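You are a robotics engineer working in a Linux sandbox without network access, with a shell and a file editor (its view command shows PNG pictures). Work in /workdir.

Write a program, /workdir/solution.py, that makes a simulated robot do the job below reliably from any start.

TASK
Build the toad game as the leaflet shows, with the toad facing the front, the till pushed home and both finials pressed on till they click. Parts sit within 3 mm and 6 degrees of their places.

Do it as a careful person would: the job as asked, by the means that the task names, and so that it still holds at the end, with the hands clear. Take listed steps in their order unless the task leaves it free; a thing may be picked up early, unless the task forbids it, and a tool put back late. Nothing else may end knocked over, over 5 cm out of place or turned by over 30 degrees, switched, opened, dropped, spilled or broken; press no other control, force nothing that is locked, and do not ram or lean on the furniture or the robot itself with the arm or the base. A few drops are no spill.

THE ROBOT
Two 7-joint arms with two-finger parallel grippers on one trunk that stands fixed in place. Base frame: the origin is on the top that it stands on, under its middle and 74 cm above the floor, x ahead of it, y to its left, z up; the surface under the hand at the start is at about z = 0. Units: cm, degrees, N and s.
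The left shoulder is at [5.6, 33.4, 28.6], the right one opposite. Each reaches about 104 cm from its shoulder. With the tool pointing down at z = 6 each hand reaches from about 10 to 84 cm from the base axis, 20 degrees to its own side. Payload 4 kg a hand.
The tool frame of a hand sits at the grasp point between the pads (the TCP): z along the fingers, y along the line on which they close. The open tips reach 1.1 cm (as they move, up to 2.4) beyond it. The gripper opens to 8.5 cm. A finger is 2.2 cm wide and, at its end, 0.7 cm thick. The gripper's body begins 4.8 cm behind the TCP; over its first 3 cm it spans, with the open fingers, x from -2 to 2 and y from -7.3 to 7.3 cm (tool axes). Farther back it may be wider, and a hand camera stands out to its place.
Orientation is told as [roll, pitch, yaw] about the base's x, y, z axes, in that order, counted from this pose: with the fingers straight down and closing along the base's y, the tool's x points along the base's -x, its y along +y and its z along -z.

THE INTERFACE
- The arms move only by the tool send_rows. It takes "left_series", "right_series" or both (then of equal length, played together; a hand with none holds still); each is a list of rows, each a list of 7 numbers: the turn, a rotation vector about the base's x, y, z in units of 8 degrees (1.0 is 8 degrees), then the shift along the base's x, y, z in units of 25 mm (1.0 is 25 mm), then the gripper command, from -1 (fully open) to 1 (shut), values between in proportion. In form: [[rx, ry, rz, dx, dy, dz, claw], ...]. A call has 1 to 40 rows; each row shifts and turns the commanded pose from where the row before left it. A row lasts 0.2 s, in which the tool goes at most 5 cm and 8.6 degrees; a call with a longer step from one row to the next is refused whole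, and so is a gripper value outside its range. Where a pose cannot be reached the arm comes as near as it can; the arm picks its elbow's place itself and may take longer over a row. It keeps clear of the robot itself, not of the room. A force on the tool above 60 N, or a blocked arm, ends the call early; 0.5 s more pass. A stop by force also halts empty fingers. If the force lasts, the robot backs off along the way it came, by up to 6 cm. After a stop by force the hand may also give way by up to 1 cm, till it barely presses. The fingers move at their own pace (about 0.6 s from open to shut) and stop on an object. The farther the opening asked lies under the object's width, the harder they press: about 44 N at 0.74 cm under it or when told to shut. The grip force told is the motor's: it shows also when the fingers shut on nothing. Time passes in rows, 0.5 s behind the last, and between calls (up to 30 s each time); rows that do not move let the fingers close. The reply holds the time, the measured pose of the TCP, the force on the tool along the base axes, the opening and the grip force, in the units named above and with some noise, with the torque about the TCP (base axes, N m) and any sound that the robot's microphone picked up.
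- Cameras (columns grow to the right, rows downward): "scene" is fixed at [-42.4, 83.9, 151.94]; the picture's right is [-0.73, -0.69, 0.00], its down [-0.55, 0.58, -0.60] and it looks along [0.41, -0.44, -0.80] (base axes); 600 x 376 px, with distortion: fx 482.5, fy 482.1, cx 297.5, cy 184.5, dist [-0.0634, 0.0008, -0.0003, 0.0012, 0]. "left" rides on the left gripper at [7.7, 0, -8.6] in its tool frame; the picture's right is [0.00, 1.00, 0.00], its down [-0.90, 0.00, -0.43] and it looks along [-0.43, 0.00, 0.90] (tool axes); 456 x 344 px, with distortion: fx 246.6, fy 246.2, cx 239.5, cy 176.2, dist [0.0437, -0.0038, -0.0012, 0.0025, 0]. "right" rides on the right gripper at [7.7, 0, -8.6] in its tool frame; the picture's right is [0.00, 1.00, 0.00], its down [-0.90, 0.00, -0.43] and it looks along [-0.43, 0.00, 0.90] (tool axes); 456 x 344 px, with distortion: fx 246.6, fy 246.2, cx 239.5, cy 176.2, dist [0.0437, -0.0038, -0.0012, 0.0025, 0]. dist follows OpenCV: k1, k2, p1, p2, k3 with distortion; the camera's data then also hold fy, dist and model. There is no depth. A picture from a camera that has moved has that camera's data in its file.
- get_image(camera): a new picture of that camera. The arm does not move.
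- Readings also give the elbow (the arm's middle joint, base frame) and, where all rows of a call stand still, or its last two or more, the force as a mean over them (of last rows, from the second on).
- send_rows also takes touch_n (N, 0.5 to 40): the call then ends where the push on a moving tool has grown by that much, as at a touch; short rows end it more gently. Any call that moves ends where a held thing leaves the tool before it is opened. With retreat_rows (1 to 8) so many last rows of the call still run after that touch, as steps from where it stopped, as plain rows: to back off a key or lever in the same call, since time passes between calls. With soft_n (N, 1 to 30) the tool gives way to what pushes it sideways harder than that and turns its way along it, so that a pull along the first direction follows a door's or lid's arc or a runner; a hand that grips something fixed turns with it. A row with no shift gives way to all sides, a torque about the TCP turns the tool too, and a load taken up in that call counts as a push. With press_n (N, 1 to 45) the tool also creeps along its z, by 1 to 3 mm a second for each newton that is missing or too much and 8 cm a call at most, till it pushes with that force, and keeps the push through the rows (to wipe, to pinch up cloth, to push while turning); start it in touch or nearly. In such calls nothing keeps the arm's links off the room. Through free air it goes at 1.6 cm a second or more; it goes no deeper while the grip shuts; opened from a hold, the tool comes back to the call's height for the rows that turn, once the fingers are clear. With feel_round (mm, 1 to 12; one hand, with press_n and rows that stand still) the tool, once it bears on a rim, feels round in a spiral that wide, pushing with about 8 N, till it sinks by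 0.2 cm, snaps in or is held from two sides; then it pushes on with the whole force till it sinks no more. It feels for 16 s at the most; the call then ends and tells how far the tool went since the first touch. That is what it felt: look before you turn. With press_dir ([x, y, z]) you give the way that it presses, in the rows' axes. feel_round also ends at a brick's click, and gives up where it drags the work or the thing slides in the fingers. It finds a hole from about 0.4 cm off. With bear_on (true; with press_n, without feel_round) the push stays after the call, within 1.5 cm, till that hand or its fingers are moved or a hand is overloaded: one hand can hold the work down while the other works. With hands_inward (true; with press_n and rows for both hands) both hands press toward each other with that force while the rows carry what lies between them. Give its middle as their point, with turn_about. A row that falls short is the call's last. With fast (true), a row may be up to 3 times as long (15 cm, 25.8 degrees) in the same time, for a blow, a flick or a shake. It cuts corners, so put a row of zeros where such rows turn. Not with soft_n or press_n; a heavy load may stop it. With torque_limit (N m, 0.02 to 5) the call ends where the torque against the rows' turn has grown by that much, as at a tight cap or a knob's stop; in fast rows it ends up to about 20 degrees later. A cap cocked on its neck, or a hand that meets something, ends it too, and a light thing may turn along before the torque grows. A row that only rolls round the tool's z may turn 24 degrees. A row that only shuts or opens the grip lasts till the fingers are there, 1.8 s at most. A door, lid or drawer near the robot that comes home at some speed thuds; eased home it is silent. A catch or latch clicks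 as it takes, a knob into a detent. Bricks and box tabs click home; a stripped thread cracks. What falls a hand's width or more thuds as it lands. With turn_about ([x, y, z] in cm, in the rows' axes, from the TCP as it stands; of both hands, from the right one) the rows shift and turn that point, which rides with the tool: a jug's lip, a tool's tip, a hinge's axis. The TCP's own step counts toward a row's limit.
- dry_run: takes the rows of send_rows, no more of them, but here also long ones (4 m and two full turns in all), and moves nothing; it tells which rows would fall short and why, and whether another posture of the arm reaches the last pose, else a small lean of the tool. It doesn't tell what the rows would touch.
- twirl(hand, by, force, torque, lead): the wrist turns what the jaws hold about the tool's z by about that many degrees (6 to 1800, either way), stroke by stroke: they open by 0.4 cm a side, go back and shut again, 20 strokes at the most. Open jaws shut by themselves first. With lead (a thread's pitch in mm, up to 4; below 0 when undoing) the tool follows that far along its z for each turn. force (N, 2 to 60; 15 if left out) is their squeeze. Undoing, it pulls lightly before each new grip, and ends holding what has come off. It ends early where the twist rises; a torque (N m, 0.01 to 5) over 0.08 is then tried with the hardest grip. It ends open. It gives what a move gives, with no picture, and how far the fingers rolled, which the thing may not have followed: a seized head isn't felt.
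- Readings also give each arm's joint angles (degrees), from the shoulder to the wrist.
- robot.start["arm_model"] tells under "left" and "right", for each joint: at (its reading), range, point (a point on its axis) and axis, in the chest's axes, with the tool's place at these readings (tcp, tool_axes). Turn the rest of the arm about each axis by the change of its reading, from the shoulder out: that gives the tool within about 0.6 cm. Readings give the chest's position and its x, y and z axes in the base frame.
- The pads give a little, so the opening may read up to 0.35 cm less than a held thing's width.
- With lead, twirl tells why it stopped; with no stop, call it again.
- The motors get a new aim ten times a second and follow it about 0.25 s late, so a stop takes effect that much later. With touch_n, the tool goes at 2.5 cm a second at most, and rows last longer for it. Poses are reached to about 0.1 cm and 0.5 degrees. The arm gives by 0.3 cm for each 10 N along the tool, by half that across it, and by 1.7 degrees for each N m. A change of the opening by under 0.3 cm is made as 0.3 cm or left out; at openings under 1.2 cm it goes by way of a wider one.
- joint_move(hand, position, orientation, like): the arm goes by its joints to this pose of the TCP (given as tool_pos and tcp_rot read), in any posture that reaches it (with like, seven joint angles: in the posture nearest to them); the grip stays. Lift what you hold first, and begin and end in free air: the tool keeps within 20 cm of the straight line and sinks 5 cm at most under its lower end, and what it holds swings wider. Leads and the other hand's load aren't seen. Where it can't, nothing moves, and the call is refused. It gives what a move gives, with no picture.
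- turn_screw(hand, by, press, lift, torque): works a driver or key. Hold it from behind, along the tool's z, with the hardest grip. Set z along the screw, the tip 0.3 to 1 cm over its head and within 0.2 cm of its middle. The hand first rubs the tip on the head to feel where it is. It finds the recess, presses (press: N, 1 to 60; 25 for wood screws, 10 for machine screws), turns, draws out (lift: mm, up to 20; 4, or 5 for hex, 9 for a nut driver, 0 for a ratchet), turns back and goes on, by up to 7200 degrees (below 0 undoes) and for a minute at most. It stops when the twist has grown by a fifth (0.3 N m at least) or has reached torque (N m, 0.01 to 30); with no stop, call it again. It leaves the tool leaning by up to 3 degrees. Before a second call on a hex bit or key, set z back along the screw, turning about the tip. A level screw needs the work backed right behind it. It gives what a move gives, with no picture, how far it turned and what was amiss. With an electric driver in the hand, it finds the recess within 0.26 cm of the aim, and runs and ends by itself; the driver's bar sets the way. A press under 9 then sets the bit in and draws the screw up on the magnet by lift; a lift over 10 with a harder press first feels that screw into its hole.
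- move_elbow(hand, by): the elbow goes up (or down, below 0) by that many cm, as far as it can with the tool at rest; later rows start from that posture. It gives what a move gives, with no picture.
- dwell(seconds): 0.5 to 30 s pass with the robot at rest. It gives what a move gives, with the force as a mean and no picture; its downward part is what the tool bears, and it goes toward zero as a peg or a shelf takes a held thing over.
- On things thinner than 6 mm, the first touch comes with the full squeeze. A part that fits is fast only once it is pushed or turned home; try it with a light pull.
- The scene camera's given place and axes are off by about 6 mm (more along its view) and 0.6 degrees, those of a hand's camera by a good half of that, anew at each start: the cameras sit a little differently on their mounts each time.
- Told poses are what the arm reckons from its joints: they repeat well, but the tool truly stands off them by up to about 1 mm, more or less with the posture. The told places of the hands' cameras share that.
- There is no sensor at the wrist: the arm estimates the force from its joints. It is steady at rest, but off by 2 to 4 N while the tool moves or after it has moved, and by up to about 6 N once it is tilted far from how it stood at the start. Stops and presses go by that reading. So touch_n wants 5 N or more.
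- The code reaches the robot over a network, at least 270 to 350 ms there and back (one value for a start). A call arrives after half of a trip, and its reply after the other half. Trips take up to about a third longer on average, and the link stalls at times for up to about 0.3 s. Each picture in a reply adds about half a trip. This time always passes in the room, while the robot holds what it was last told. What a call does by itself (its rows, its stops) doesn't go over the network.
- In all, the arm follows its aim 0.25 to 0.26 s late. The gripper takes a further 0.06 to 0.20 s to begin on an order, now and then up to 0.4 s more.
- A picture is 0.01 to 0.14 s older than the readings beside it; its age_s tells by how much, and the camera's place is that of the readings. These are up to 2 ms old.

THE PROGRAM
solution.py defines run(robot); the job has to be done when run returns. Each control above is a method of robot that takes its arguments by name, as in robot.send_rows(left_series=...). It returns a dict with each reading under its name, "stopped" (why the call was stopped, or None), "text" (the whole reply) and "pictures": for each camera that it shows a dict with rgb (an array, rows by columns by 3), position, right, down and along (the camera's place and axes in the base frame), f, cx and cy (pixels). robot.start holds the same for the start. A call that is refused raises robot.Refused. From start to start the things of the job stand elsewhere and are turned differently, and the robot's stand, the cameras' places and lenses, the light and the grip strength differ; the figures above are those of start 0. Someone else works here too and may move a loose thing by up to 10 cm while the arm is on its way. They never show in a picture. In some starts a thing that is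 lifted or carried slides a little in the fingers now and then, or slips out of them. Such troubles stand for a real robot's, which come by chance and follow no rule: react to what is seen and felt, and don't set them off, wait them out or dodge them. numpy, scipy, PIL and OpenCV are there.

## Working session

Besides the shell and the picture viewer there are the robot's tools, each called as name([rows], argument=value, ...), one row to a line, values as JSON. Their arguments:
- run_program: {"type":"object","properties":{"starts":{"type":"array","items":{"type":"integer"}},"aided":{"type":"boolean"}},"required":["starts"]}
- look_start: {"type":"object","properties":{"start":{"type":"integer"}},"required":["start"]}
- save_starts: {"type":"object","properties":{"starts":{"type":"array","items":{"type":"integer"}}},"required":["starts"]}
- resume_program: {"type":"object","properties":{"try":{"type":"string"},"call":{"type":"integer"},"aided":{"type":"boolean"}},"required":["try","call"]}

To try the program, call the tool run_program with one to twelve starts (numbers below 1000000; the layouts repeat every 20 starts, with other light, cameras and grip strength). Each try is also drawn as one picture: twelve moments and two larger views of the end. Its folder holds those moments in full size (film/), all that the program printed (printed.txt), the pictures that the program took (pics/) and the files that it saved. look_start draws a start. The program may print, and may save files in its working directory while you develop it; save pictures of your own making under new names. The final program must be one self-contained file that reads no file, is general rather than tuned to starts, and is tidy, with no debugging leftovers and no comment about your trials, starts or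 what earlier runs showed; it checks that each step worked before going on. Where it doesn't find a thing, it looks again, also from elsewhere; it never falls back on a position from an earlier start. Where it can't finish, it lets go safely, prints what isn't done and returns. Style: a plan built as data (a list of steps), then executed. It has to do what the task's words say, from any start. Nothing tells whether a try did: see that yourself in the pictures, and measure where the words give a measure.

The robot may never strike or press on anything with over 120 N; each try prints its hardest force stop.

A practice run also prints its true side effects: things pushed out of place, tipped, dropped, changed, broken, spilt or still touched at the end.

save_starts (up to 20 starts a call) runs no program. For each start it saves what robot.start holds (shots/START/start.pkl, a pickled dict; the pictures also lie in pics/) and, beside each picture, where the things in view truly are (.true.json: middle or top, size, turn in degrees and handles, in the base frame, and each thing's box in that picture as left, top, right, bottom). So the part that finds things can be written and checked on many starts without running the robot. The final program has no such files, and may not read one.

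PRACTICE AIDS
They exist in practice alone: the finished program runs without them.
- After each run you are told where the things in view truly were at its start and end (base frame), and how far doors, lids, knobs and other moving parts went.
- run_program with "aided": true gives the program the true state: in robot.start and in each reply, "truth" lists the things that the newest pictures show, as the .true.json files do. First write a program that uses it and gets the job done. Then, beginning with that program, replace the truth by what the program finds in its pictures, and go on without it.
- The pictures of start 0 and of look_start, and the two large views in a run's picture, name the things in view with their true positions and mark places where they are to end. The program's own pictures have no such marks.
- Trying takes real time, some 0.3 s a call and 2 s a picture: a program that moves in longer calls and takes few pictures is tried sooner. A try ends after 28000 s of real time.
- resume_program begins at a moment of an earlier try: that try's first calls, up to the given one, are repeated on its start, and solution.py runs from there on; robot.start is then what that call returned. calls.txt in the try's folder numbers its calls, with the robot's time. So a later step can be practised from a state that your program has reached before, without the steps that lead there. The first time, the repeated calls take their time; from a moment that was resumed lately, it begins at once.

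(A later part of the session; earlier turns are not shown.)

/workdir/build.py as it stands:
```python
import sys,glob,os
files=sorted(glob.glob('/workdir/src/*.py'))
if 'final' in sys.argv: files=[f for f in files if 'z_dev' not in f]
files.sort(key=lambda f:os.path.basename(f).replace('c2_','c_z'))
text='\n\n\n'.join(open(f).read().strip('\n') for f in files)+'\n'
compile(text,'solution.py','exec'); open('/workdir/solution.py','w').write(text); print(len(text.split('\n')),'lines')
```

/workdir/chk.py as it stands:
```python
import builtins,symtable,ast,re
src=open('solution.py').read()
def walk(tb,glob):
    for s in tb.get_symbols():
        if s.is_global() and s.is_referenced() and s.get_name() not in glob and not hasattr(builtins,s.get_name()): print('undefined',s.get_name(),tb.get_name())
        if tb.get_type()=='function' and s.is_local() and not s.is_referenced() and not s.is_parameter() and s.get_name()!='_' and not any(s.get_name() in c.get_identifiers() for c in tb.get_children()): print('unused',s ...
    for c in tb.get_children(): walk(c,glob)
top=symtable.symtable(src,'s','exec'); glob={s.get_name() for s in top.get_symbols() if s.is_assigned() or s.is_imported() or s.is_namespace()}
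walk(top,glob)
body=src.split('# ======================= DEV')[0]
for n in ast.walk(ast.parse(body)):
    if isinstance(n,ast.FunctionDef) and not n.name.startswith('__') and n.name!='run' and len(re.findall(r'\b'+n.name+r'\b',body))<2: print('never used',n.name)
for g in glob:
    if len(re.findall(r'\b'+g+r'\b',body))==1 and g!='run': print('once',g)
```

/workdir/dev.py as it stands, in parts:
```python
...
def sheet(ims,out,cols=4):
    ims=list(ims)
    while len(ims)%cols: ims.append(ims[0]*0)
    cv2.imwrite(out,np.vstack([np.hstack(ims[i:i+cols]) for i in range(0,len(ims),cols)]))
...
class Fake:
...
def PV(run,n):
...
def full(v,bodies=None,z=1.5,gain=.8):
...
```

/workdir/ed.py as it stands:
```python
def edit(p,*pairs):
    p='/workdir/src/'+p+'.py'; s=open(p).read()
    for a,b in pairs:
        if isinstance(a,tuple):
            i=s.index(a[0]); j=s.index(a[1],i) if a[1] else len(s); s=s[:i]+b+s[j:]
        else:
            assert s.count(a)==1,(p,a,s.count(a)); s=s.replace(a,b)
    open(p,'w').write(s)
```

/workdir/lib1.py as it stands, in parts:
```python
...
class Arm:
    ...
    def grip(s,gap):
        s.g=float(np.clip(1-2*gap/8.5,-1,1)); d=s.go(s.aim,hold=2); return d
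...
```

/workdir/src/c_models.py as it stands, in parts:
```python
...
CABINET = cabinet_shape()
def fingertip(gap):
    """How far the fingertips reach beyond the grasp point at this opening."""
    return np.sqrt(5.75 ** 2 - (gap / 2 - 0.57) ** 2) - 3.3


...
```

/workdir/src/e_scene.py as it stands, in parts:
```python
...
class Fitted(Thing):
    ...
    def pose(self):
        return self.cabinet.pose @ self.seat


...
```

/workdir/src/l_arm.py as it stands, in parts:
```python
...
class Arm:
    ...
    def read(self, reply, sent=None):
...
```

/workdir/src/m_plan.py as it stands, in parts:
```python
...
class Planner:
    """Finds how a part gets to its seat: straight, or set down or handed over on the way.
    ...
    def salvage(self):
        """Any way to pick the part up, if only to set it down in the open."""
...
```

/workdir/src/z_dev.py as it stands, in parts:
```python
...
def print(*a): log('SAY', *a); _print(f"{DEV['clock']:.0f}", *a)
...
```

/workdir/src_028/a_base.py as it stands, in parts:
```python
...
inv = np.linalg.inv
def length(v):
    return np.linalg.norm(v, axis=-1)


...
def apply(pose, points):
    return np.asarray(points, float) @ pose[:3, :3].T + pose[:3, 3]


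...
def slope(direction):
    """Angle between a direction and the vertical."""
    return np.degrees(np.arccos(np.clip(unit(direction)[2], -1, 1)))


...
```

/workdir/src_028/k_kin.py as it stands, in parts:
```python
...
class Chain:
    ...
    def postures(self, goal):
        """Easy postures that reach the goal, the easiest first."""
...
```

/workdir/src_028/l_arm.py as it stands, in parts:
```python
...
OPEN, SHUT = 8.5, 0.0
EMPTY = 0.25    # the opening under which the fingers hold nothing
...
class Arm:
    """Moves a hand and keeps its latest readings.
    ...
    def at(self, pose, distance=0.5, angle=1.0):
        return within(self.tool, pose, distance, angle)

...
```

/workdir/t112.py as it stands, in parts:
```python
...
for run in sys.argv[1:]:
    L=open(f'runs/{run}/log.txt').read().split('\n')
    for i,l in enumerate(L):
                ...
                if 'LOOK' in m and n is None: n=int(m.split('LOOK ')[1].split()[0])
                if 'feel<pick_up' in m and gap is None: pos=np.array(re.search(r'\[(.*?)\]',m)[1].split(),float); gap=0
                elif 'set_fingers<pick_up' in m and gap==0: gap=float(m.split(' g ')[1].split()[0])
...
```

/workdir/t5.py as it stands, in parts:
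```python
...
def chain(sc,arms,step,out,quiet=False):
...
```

View /workdir/tmp/a.png

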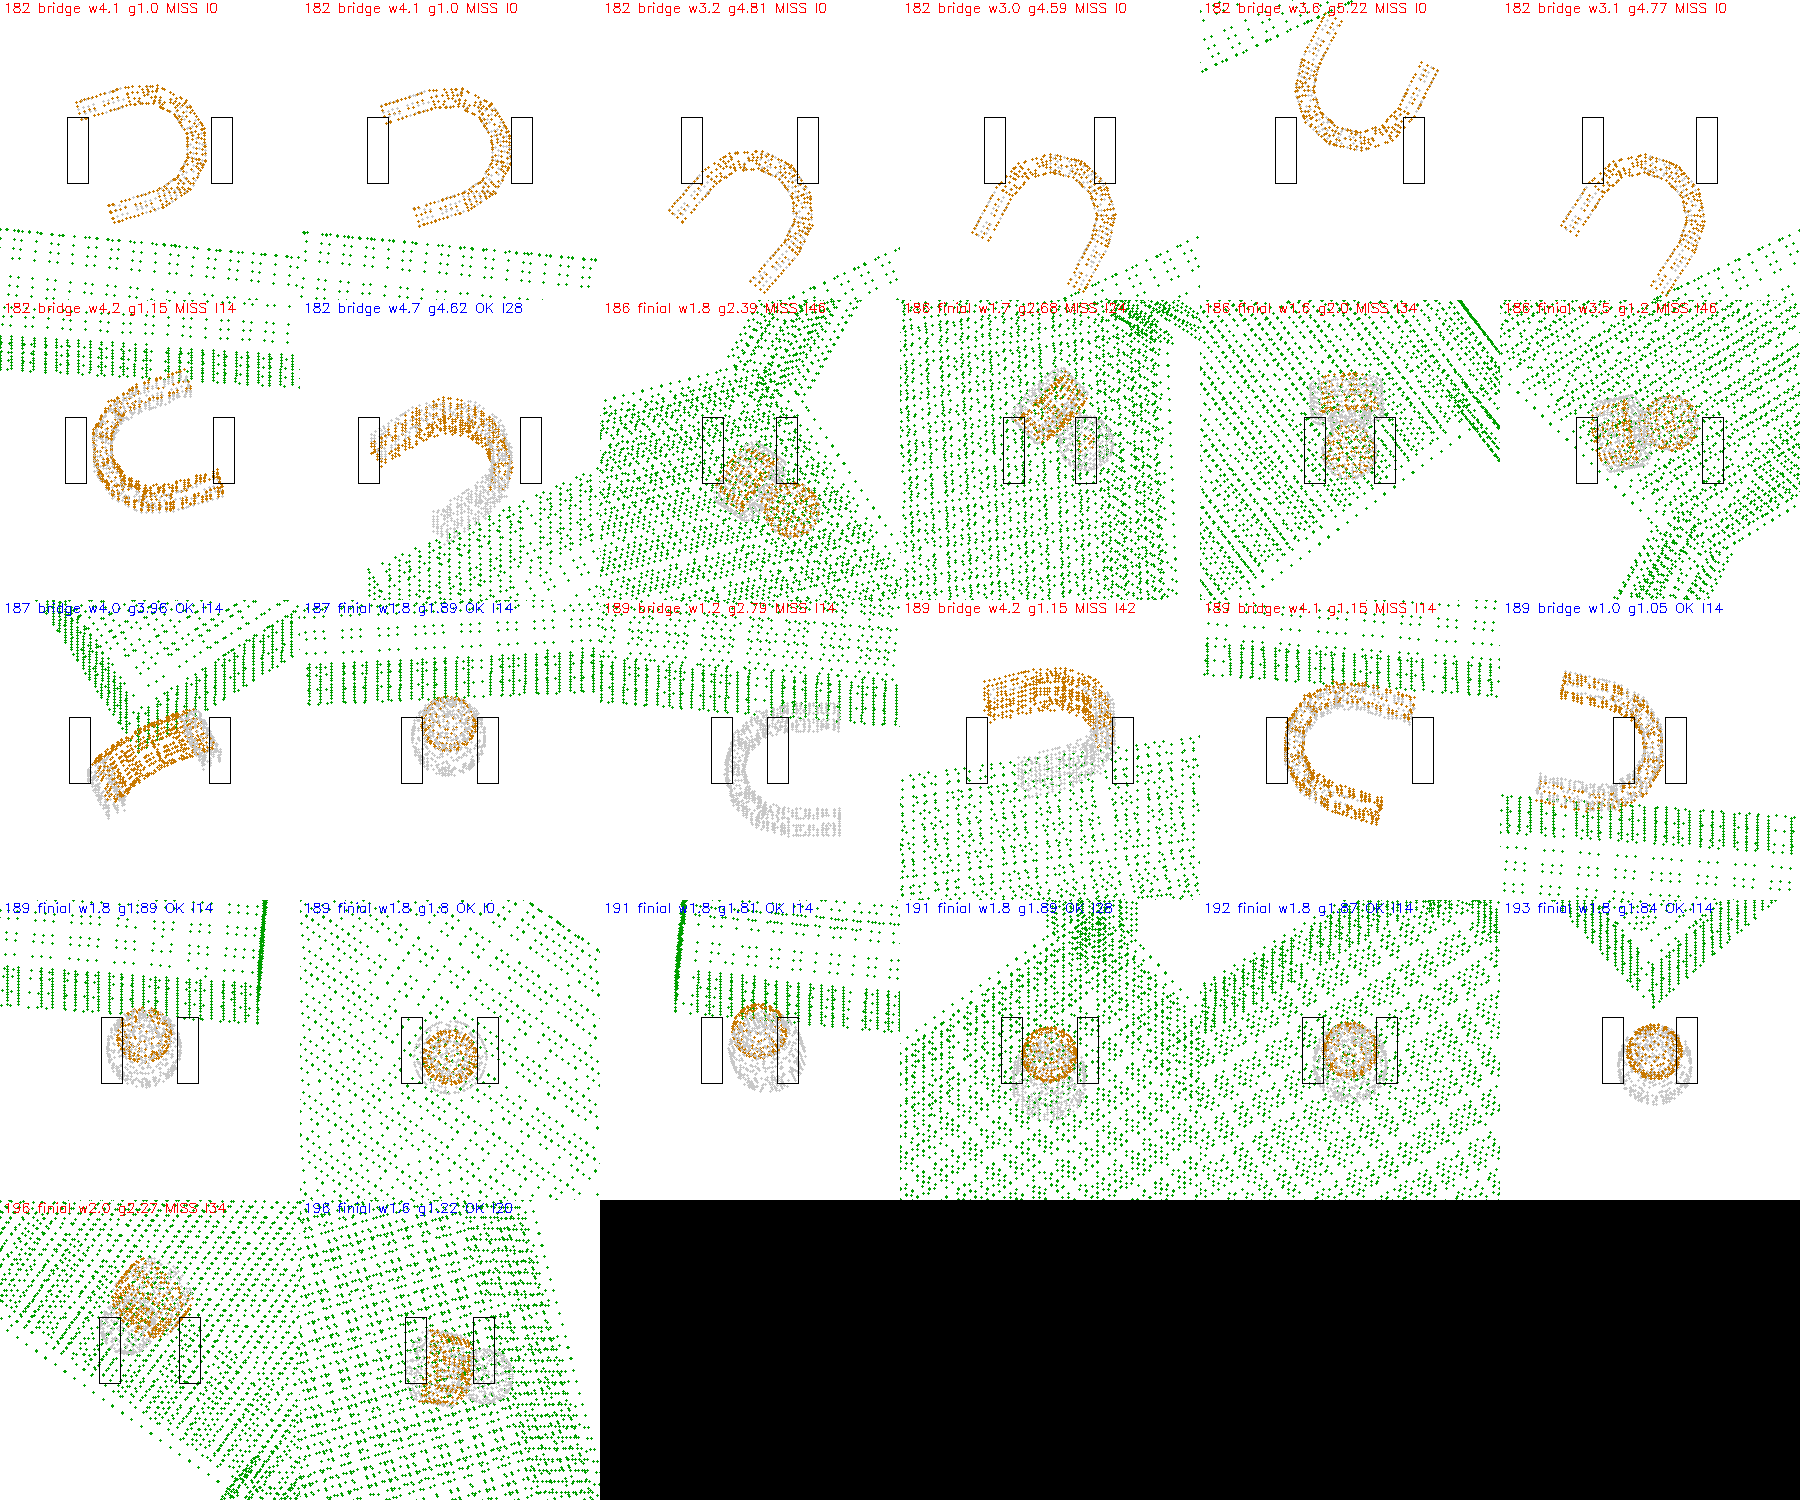

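```bash
cd /workdir && sed -n 60,100p dev.py && python - <<'EOF'
from ed import edit
edit('m_plan',
(("        local = apply(inv(tips), points)\n", "            if doubt <= most_doubt:"),
'''        local = apply(inv(tips), points)
        local, *beside = (local[(np.abs(local[:, 0] - x) < 1) & (local[:, 2] < 0)] for x in (0, -0.35, 0.35))
        if all(map(len, beside)) and 2 * EMPTY < (width := np.ptp(local[:, 1])) < OPEN - 0.5:
            near, far = (local[way * local[:, 1] > np.max(way * local[:, 1]) - 0.06, ::2] for way in (-1, 1))
            slant = length(np.max([near.min(0) - far.max(0), far.min(0) - near.max(0)], 0).clip(0)) / width
            taper = abs(np.ptp(beside[0][:, 1]) - np.ptp(beside[1][:, 1]))
            bite = -max(near[:, 1].min(), far[:, 1].min())
            doubt = 10 * max(0, slant - 0.15) + 10 * max(0, taper - 0.35) + 25 * max(0, 0.3 - bite)
'''))
edit('n_job', ("        for choosy, pose in itertools.product((True, False), poses):\n            if postures := arm.chain.postures(pose):",
 "        for choosy, pose in itertools.product((True, False), poses):\n            if (choosy or not arm.at(over)) and (postures := arm.chain.postures(pose)):"))
EOF
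cat > t113.py <<'EOF'
from dev import *
import re
ims=[]
def draw(name,sh,P,T,w,C,text):
    im=np.full((300,300,3),255,np.uint8); px=lambda p:tuple(np.int32((150+30*p[1],150+30*p[0])))
    for p in apply(inv(T)@C,CABINET.skin):
        if p[2]>-1: cv2.circle(im,px(p),1,(0,160,0),-1)
    for p in apply(inv(T)@P,sh.skin): cv2.circle(im,px(p),1,(0,120,200) if p[2]<fingertip(w) else (200,200,200),-1)
    for s in(-1,1): cv2.rectangle(im,px((-1.1,s*w/2)),px((1.1,s*(w/2+.7))),(0,0,0),1)
    cv2.putText(im,text,(3,12),0,.45,(255,0,0),1); return im
out=sys.argv[1]
for run in sys.argv[2:]:
    L=open(f'runs/{run}/log.txt').read().split('\n'); st=int(run.split('start')[1]); f=Fake(st%20); arms=[Arm(f,'right'),Arm(f,'left')]
    for i,l in enumerate(L):
        if ' PICK ' in l and 'g []' in l:
            name=l.split('PICK ')[1].split(' left')[0].split(' right')[0]
            n=[int(m.split('LOOK ')[1].split()[0]) for m in L[i+1:i+12] if 'LOOK' in m][0]
            mid=np.array(re.findall(r'\[(.*?)\]',l)[1].split(),float)
            sc=PV(run,n).scene; part=min([p for p in sc.loose if p.kind.name==name],key=lambda p:length(p.middle-mid))
            t=time.process_time(); c=Planner(sc,arms,part,None,sc.cabinet).salvage(); t=time.process_time()-t
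            print(run,name,mid,l.split('g [] ')[1][:4],l.split('cost')[1][:5],'->',c and (c.arm.side,round(c.grip.width,2),round(c.cost,1)),f'{t:.0f}s',flush=True)
            if c: T=c.source.pose@c.grip.tool; ims.append(draw(name,part.shape,part.pose,T,c.grip.width,sc.cabinet,f'{run[-3:]} {name} w{c.grip.width:.1f} c{c.cost:.1f} l{slope(-T[:3,2]):.0f}'))
sheet(ims,out,6)
EOF
export OMP_NUM_THREADS=1; (python t113.py tmp/a.png 029_start182 029_start189 029_start187 > tmp/o1.txt 2>&1 & python t113.py tmp/b.png 029_start186 029_start191 029_start192 029_start193 029_start196 > tmp/o2.txt 2>&1; wait); cat tmp/o1.txt tmp/o2.txt
```

```text
        if 'finial' in n and t['tilt']>30: R=turn(Z,t['yaw']+90)@turn(X,t['tilt'])
        T=shift(t['centre'])@R@shift(-k.shape.middle)
        if 'finial' in n and t['tilt']>30: T=shift(0,0,(0.8 if t['centre'][2]>1.6 else 0)-lowest(k.shape,T))@T
        if k.name in FURNISHING: sc.furnishing[k.name]=Thing(k,T)
        else: sc.loose.append(Thing(k,T))
    return sc

ALLK={**FURNISHING,**KINDS}
def PV(run,n):
    d=pickle.load(open(f'/workdir/runs/{run}/v{n:03d}.pkl','rb'))
    c=Camera.__new__(Camera); c.mount,c.error,c.cream=d['mount'],d['error'],d['cream']
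    v=View(d['picture'],c,d['gap'],d.get('reading')); v.rgb=d['picture']['rgb']; v.name=str(n); v.d=d
    sc=Scene()
    for k,T in d['things']:
        if k in FURNISHING: sc.furnishing[k]=Thing(ALLK[k],T)
        else: sc.loose.append(Thing(ALLK[k],T))
    sc.fitted={(f[0] if len(f)>2 else i):Fitted(ALLK[f[-2]],f[-1],sc.furnishing['cabinet']) for i,f in enumerate(d['fitted'])}
    v.scene=sc; return v
def full(v,bodies=None,z=1.5,gain=.8):
    im=cv2.resize(v.rgb,None,fx=z,fy=z,interpolation=cv2.INTER_CUBIC)[...,::-1]
    im=np.ascontiguousarray((255*np.clip(im/max(1,np.percentile(im,99.8)),0,1)**gain).astype(np.uint8))
    for sh,T in (v.scene.bodies() if bodies is None else bodies):
        P=apply(T,sh.edges.points[contour(sh,T,v)]); P=P[(P-v.eye)@v.pose[:3,2]>1]
        for p in (v.project(P)+.5)*z-.5:
            cv2.circle(im,tuple(np.int32(p*8)),9,(255,40,0),-1,cv2.LINE_AA,3)
    cv2.putText(im,v.name,(3,14),0,.55,(0,255,255),1); return im
029_start182 bridge [10.6 11.   0.7] 4.12  8.0  -> ('right', np.float64(0.79), np.float64(6.0)) 2s
029_start182 bridge [10.6 12.6  0.7] 4.12  8.0  -> ('right', np.float64(0.8), np.float64(6.1)) 2s
029_start182 bridge [10.4 14.3  0.7] 3.16  8.2  -> ('right', np.float64(1.04), np.float64(5.5)) 1s
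029_start182 bridge [10.8 15.4  0.7] 2.95  8.0  -> ('right', np.float64(0.79), np.float64(6.2)) 2s
029_start182 bridge [10.9 15.9  0.7] 3.58  8.6  -> ('right', np.float64(4.2), np.float64(8.8)) 8s
029_start182 bridge [11.3 16.5  0.7] 3.12  8.2  -> ('right', np.float64(4.72), np.float64(8.8)) 7s
029_start182 bridge [11.7 17.9  0.7] 4.20  8.4  -> ('right', np.float64(0.8), np.float64(6.3)) 2s
029_start182 bridge [11.5 19.5  0.7] 4.69  9.4  -> ('right', np.float64(4.27), np.float64(8.5)) 7s
029_start189 bridge [ 35.7 -10.3   0.7] 1.17  17.1 -> None 15s
029_start189 bridge [ 35.4 -10.4   0.7] 4.17  9.6  -> ('left', np.float64(0.8), np.float64(6.9)) 3s
029_start189 bridge [ 32.4 -10.8   0.7] 4.13  8.1  -> ('right', np.float64(0.76), np.float64(12.2)) 7s
029_start189 bridge [ 30.7 -10.9   0.7] 1.01  13.9 -> ('right', np.float64(0.79), np.float64(9.2)) 7s
029_start189 finial [ 37.8 -30.7   1.9] 3.14  7.0  -> ('right', np.float64(3.44), np.float64(7.3)) 4s
029_start189 finial [ 25.5 -10.3   1.6] 1.80  6.1  -> ('left', np.float64(1.81), np.float64(6.1)) 8s
029_start189 finial [26.6  1.5  8.6] 1.80  4.4  -> ('left', np.float64(1.81), np.float64(4.4)) 5s
029_start187 bridge [18.9  8.6  1.9] 3.96  7.3  -> ('right', np.float64(3.96), np.float64(7.3)) 3s
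029_start187 finial [23.9 11.8  1.6] 1.80  5.9  -> ('right', np.float64(1.8), np.float64(5.9)) 8s
029_start186 finial [26.7  4.3  7.9] 1.78  16.2 -> ('left', np.float64(2.19), np.float64(17.5)) 22s
029_start186 finial [26.6  4.   7.8] 1.70  13.8 -> ('right', np.float64(1.76), np.float64(15.4)) 17s
029_start186 finial [26.5  4.   8.3] 1.64  16.4 -> ('right', np.float64(1.65), np.float64(16.4)) 18s
029_start186 finial [26.4  4.3  8.1] 3.52  17.1 -> ('left', np.float64(3.52), np.float64(17.0)) 19s
029_start191 finial [ 43.5 -12.2   1.9] 1.81  5.6  -> ('right', np.float64(1.81), np.float64(5.6)) 7s
029_start191 finial [32.6  5.5  8.6] 1.80  5.1  -> ('left', np.float64(1.8), np.float64(5.1)) 10s
029_start192 finial [23.5 -6.1  8.6] 1.78  4.4  -> ('right', np.float64(1.79), np.float64(4.4)) 6s
029_start193 finial [50.6  2.   1.6] 1.78  4.4  -> ('left', np.float64(1.79), np.float64(4.4)) 6s
029_start196 finial [25.9 -2.8  8.1] 1.96  8.8  -> ('right', np.float64(1.57), np.float64(15.7)) 19s
029_start196 finial [26.3 -3.   8.1] 1.55  13.5 -> ('right', np.float64(1.55), np.float64(13.0)) 13s
```

View /workdir/tmp/a.png

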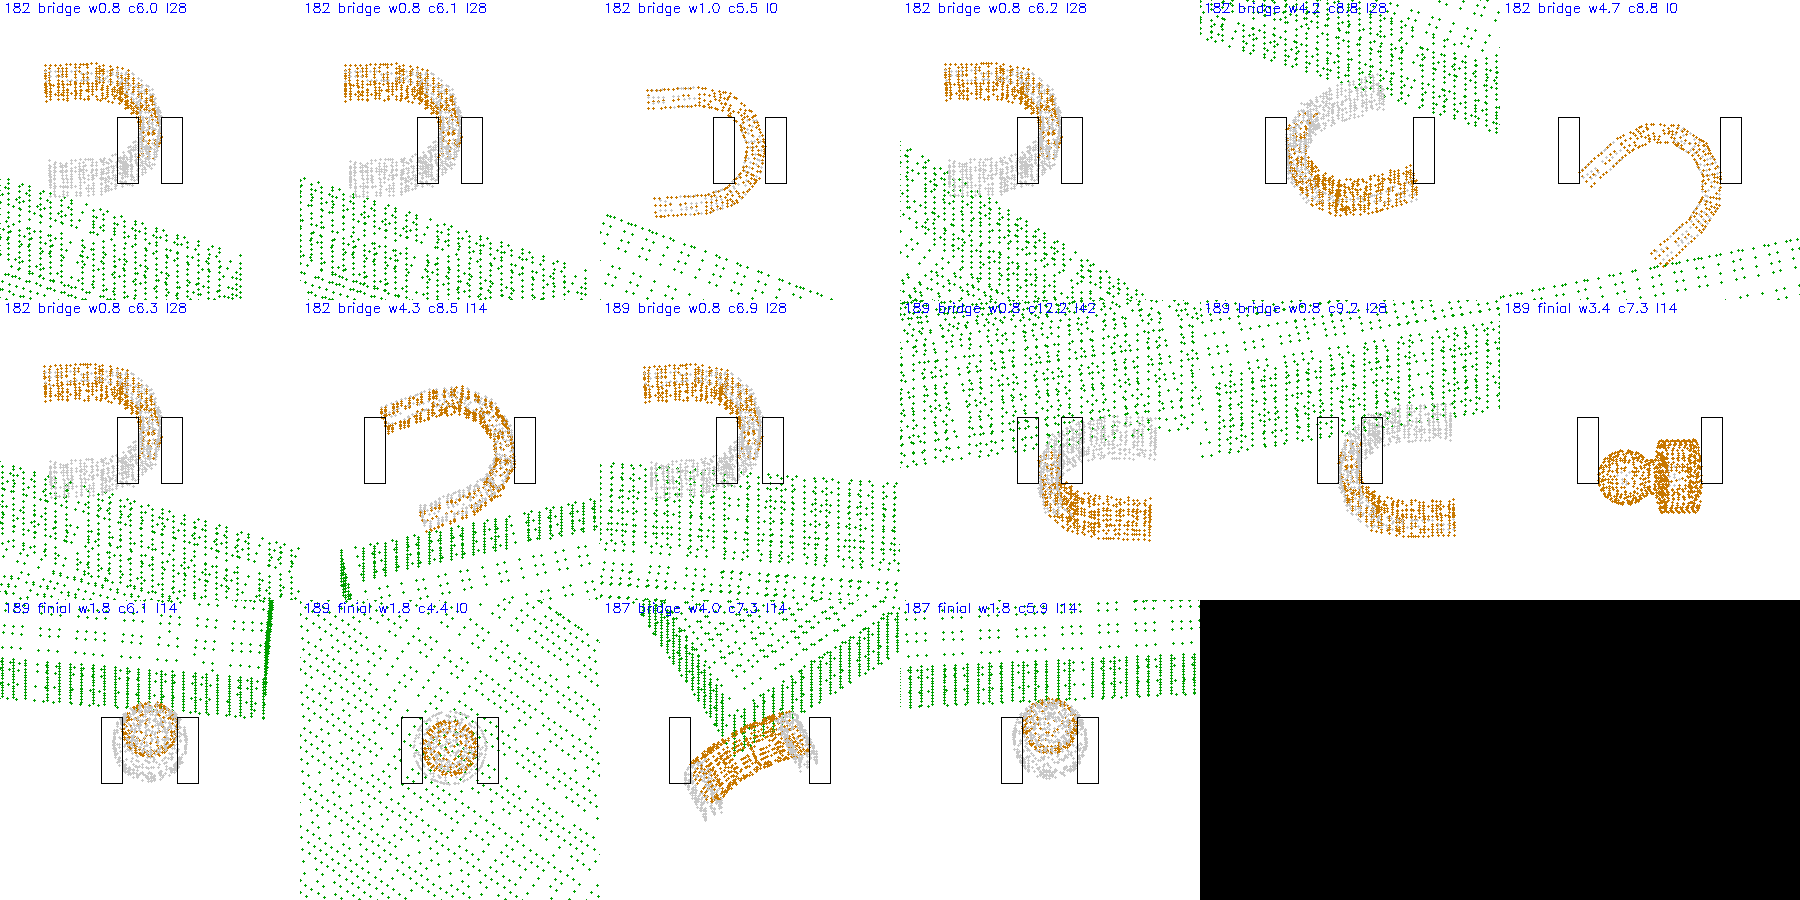

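```bash
cd /workdir && python - <<'EOF'
from ed import edit
edit('m_plan', ("10 * max(0, taper - 0.35) + 25", "np.clip(10 * taper - 3.5, 0, 2) + 25"))
EOF
export OMP_NUM_THREADS=1; python t113.py tmp/a.png 029_start189; sed -n 38,66p src/m_plan.py; python build.py; python chk.py | grep -v unused
```

```text
029_start189 bridge [ 35.7 -10.3   0.7] 1.17  17.1 -> ('left', np.float64(1.14), np.float64(15.1)) 13s
029_start189 bridge [ 35.4 -10.4   0.7] 4.17  9.6  -> ('left', np.float64(0.8), np.float64(6.9)) 3s
029_start189 bridge [ 32.4 -10.8   0.7] 4.13  8.1  -> ('right', np.float64(0.76), np.float64(12.2)) 7s
029_start189 bridge [ 30.7 -10.9   0.7] 1.01  13.9 -> ('right', np.float64(0.79), np.float64(9.2)) 7s
029_start189 finial [ 37.8 -30.7   1.9] 3.14  7.0  -> ('right', np.float64(3.44), np.float64(7.3)) 4s
029_start189 finial [ 25.5 -10.3   1.6] 1.80  6.1  -> ('left', np.float64(1.81), np.float64(6.1)) 8s
029_start189 finial [26.6  1.5  8.6] 1.80  4.4  -> ('left', np.float64(1.81), np.float64(4.4)) 5s
    """The steepest direction in which the open fingers leave a part without pushing it."""
    return unit(Z - tool[2, 1] * tool[:3, 1])


def pinches(shape, pose):
    """Rough grips from above for a part that lies any way: wherever the pads would meet it at opposite points.

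    A small part turns to suit the fingers, so for it slanting and shallow grips count too, as a last resort.
    """
    tilts, leans, most_doubt = ([0], (0, -25, 25), 0) if shape in WALLS else ((0, -20, 20), range(-42, 43, 14), 8)
    points, centres = apply(pose, shape.skin), (apply(pose, shape.middle), crown(shape, pose) - 0.4 * Z)
    axes = [(turn(Z, yaw) @ turn(X, tilt))[:3, 1] for yaw in range(0, 360, 15) for tilt in tilts]
    axes += [*pose[:3, :3].T, *-pose[:3, :3].T]
    for centre, axis, lean, side, depth in itertools.product(centres, axes, leans, (0, -0.9, 0.9), (1, 0.2)):
        level = turn(Z, heading(axis) - 90)
        tips = shift(centre) @ align(level[:3, 1], axis) @ level @ turn(Y, lean) @ DOWN @ shift(side, 0, depth)
        local = apply(inv(tips), points)
        local, *beside = (local[(np.abs(local[:, 0] - x) < 1) & (local[:, 2] < 0)] for x in (0, -0.35, 0.35))
        if all(map(len, beside)) and 2 * EMPTY < (width := np.ptp(local[:, 1])) < OPEN - 0.5:
            near, far = (local[way * local[:, 1] > np.max(way * local[:, 1]) - 0.06, ::2] for way in (-1, 1))
            slant = length(np.max([near.min(0) - far.max(0), far.min(0) - near.max(0)], 0).clip(0)) / width
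            taper = abs(np.ptp(beside[0][:, 1]) - np.ptp(beside[1][:, 1]))
            bite = -max(near[:, 1].min(), far[:, 1].min())
            doubt = 10 * max(0, slant - 0.15) + np.clip(10 * taper - 3.5, 0, 2) + 25 * max(0, 0.3 - bite)
            if doubt <= most_doubt:
                tool = tips @ shift(0, local[:, 1].max() - width / 2, -fingertip(width))
                yield Grip(inv(pose) @ tool, width, (8 + doubt if doubt else 3) + width + abs(side) - depth, True)


2529 lines
```

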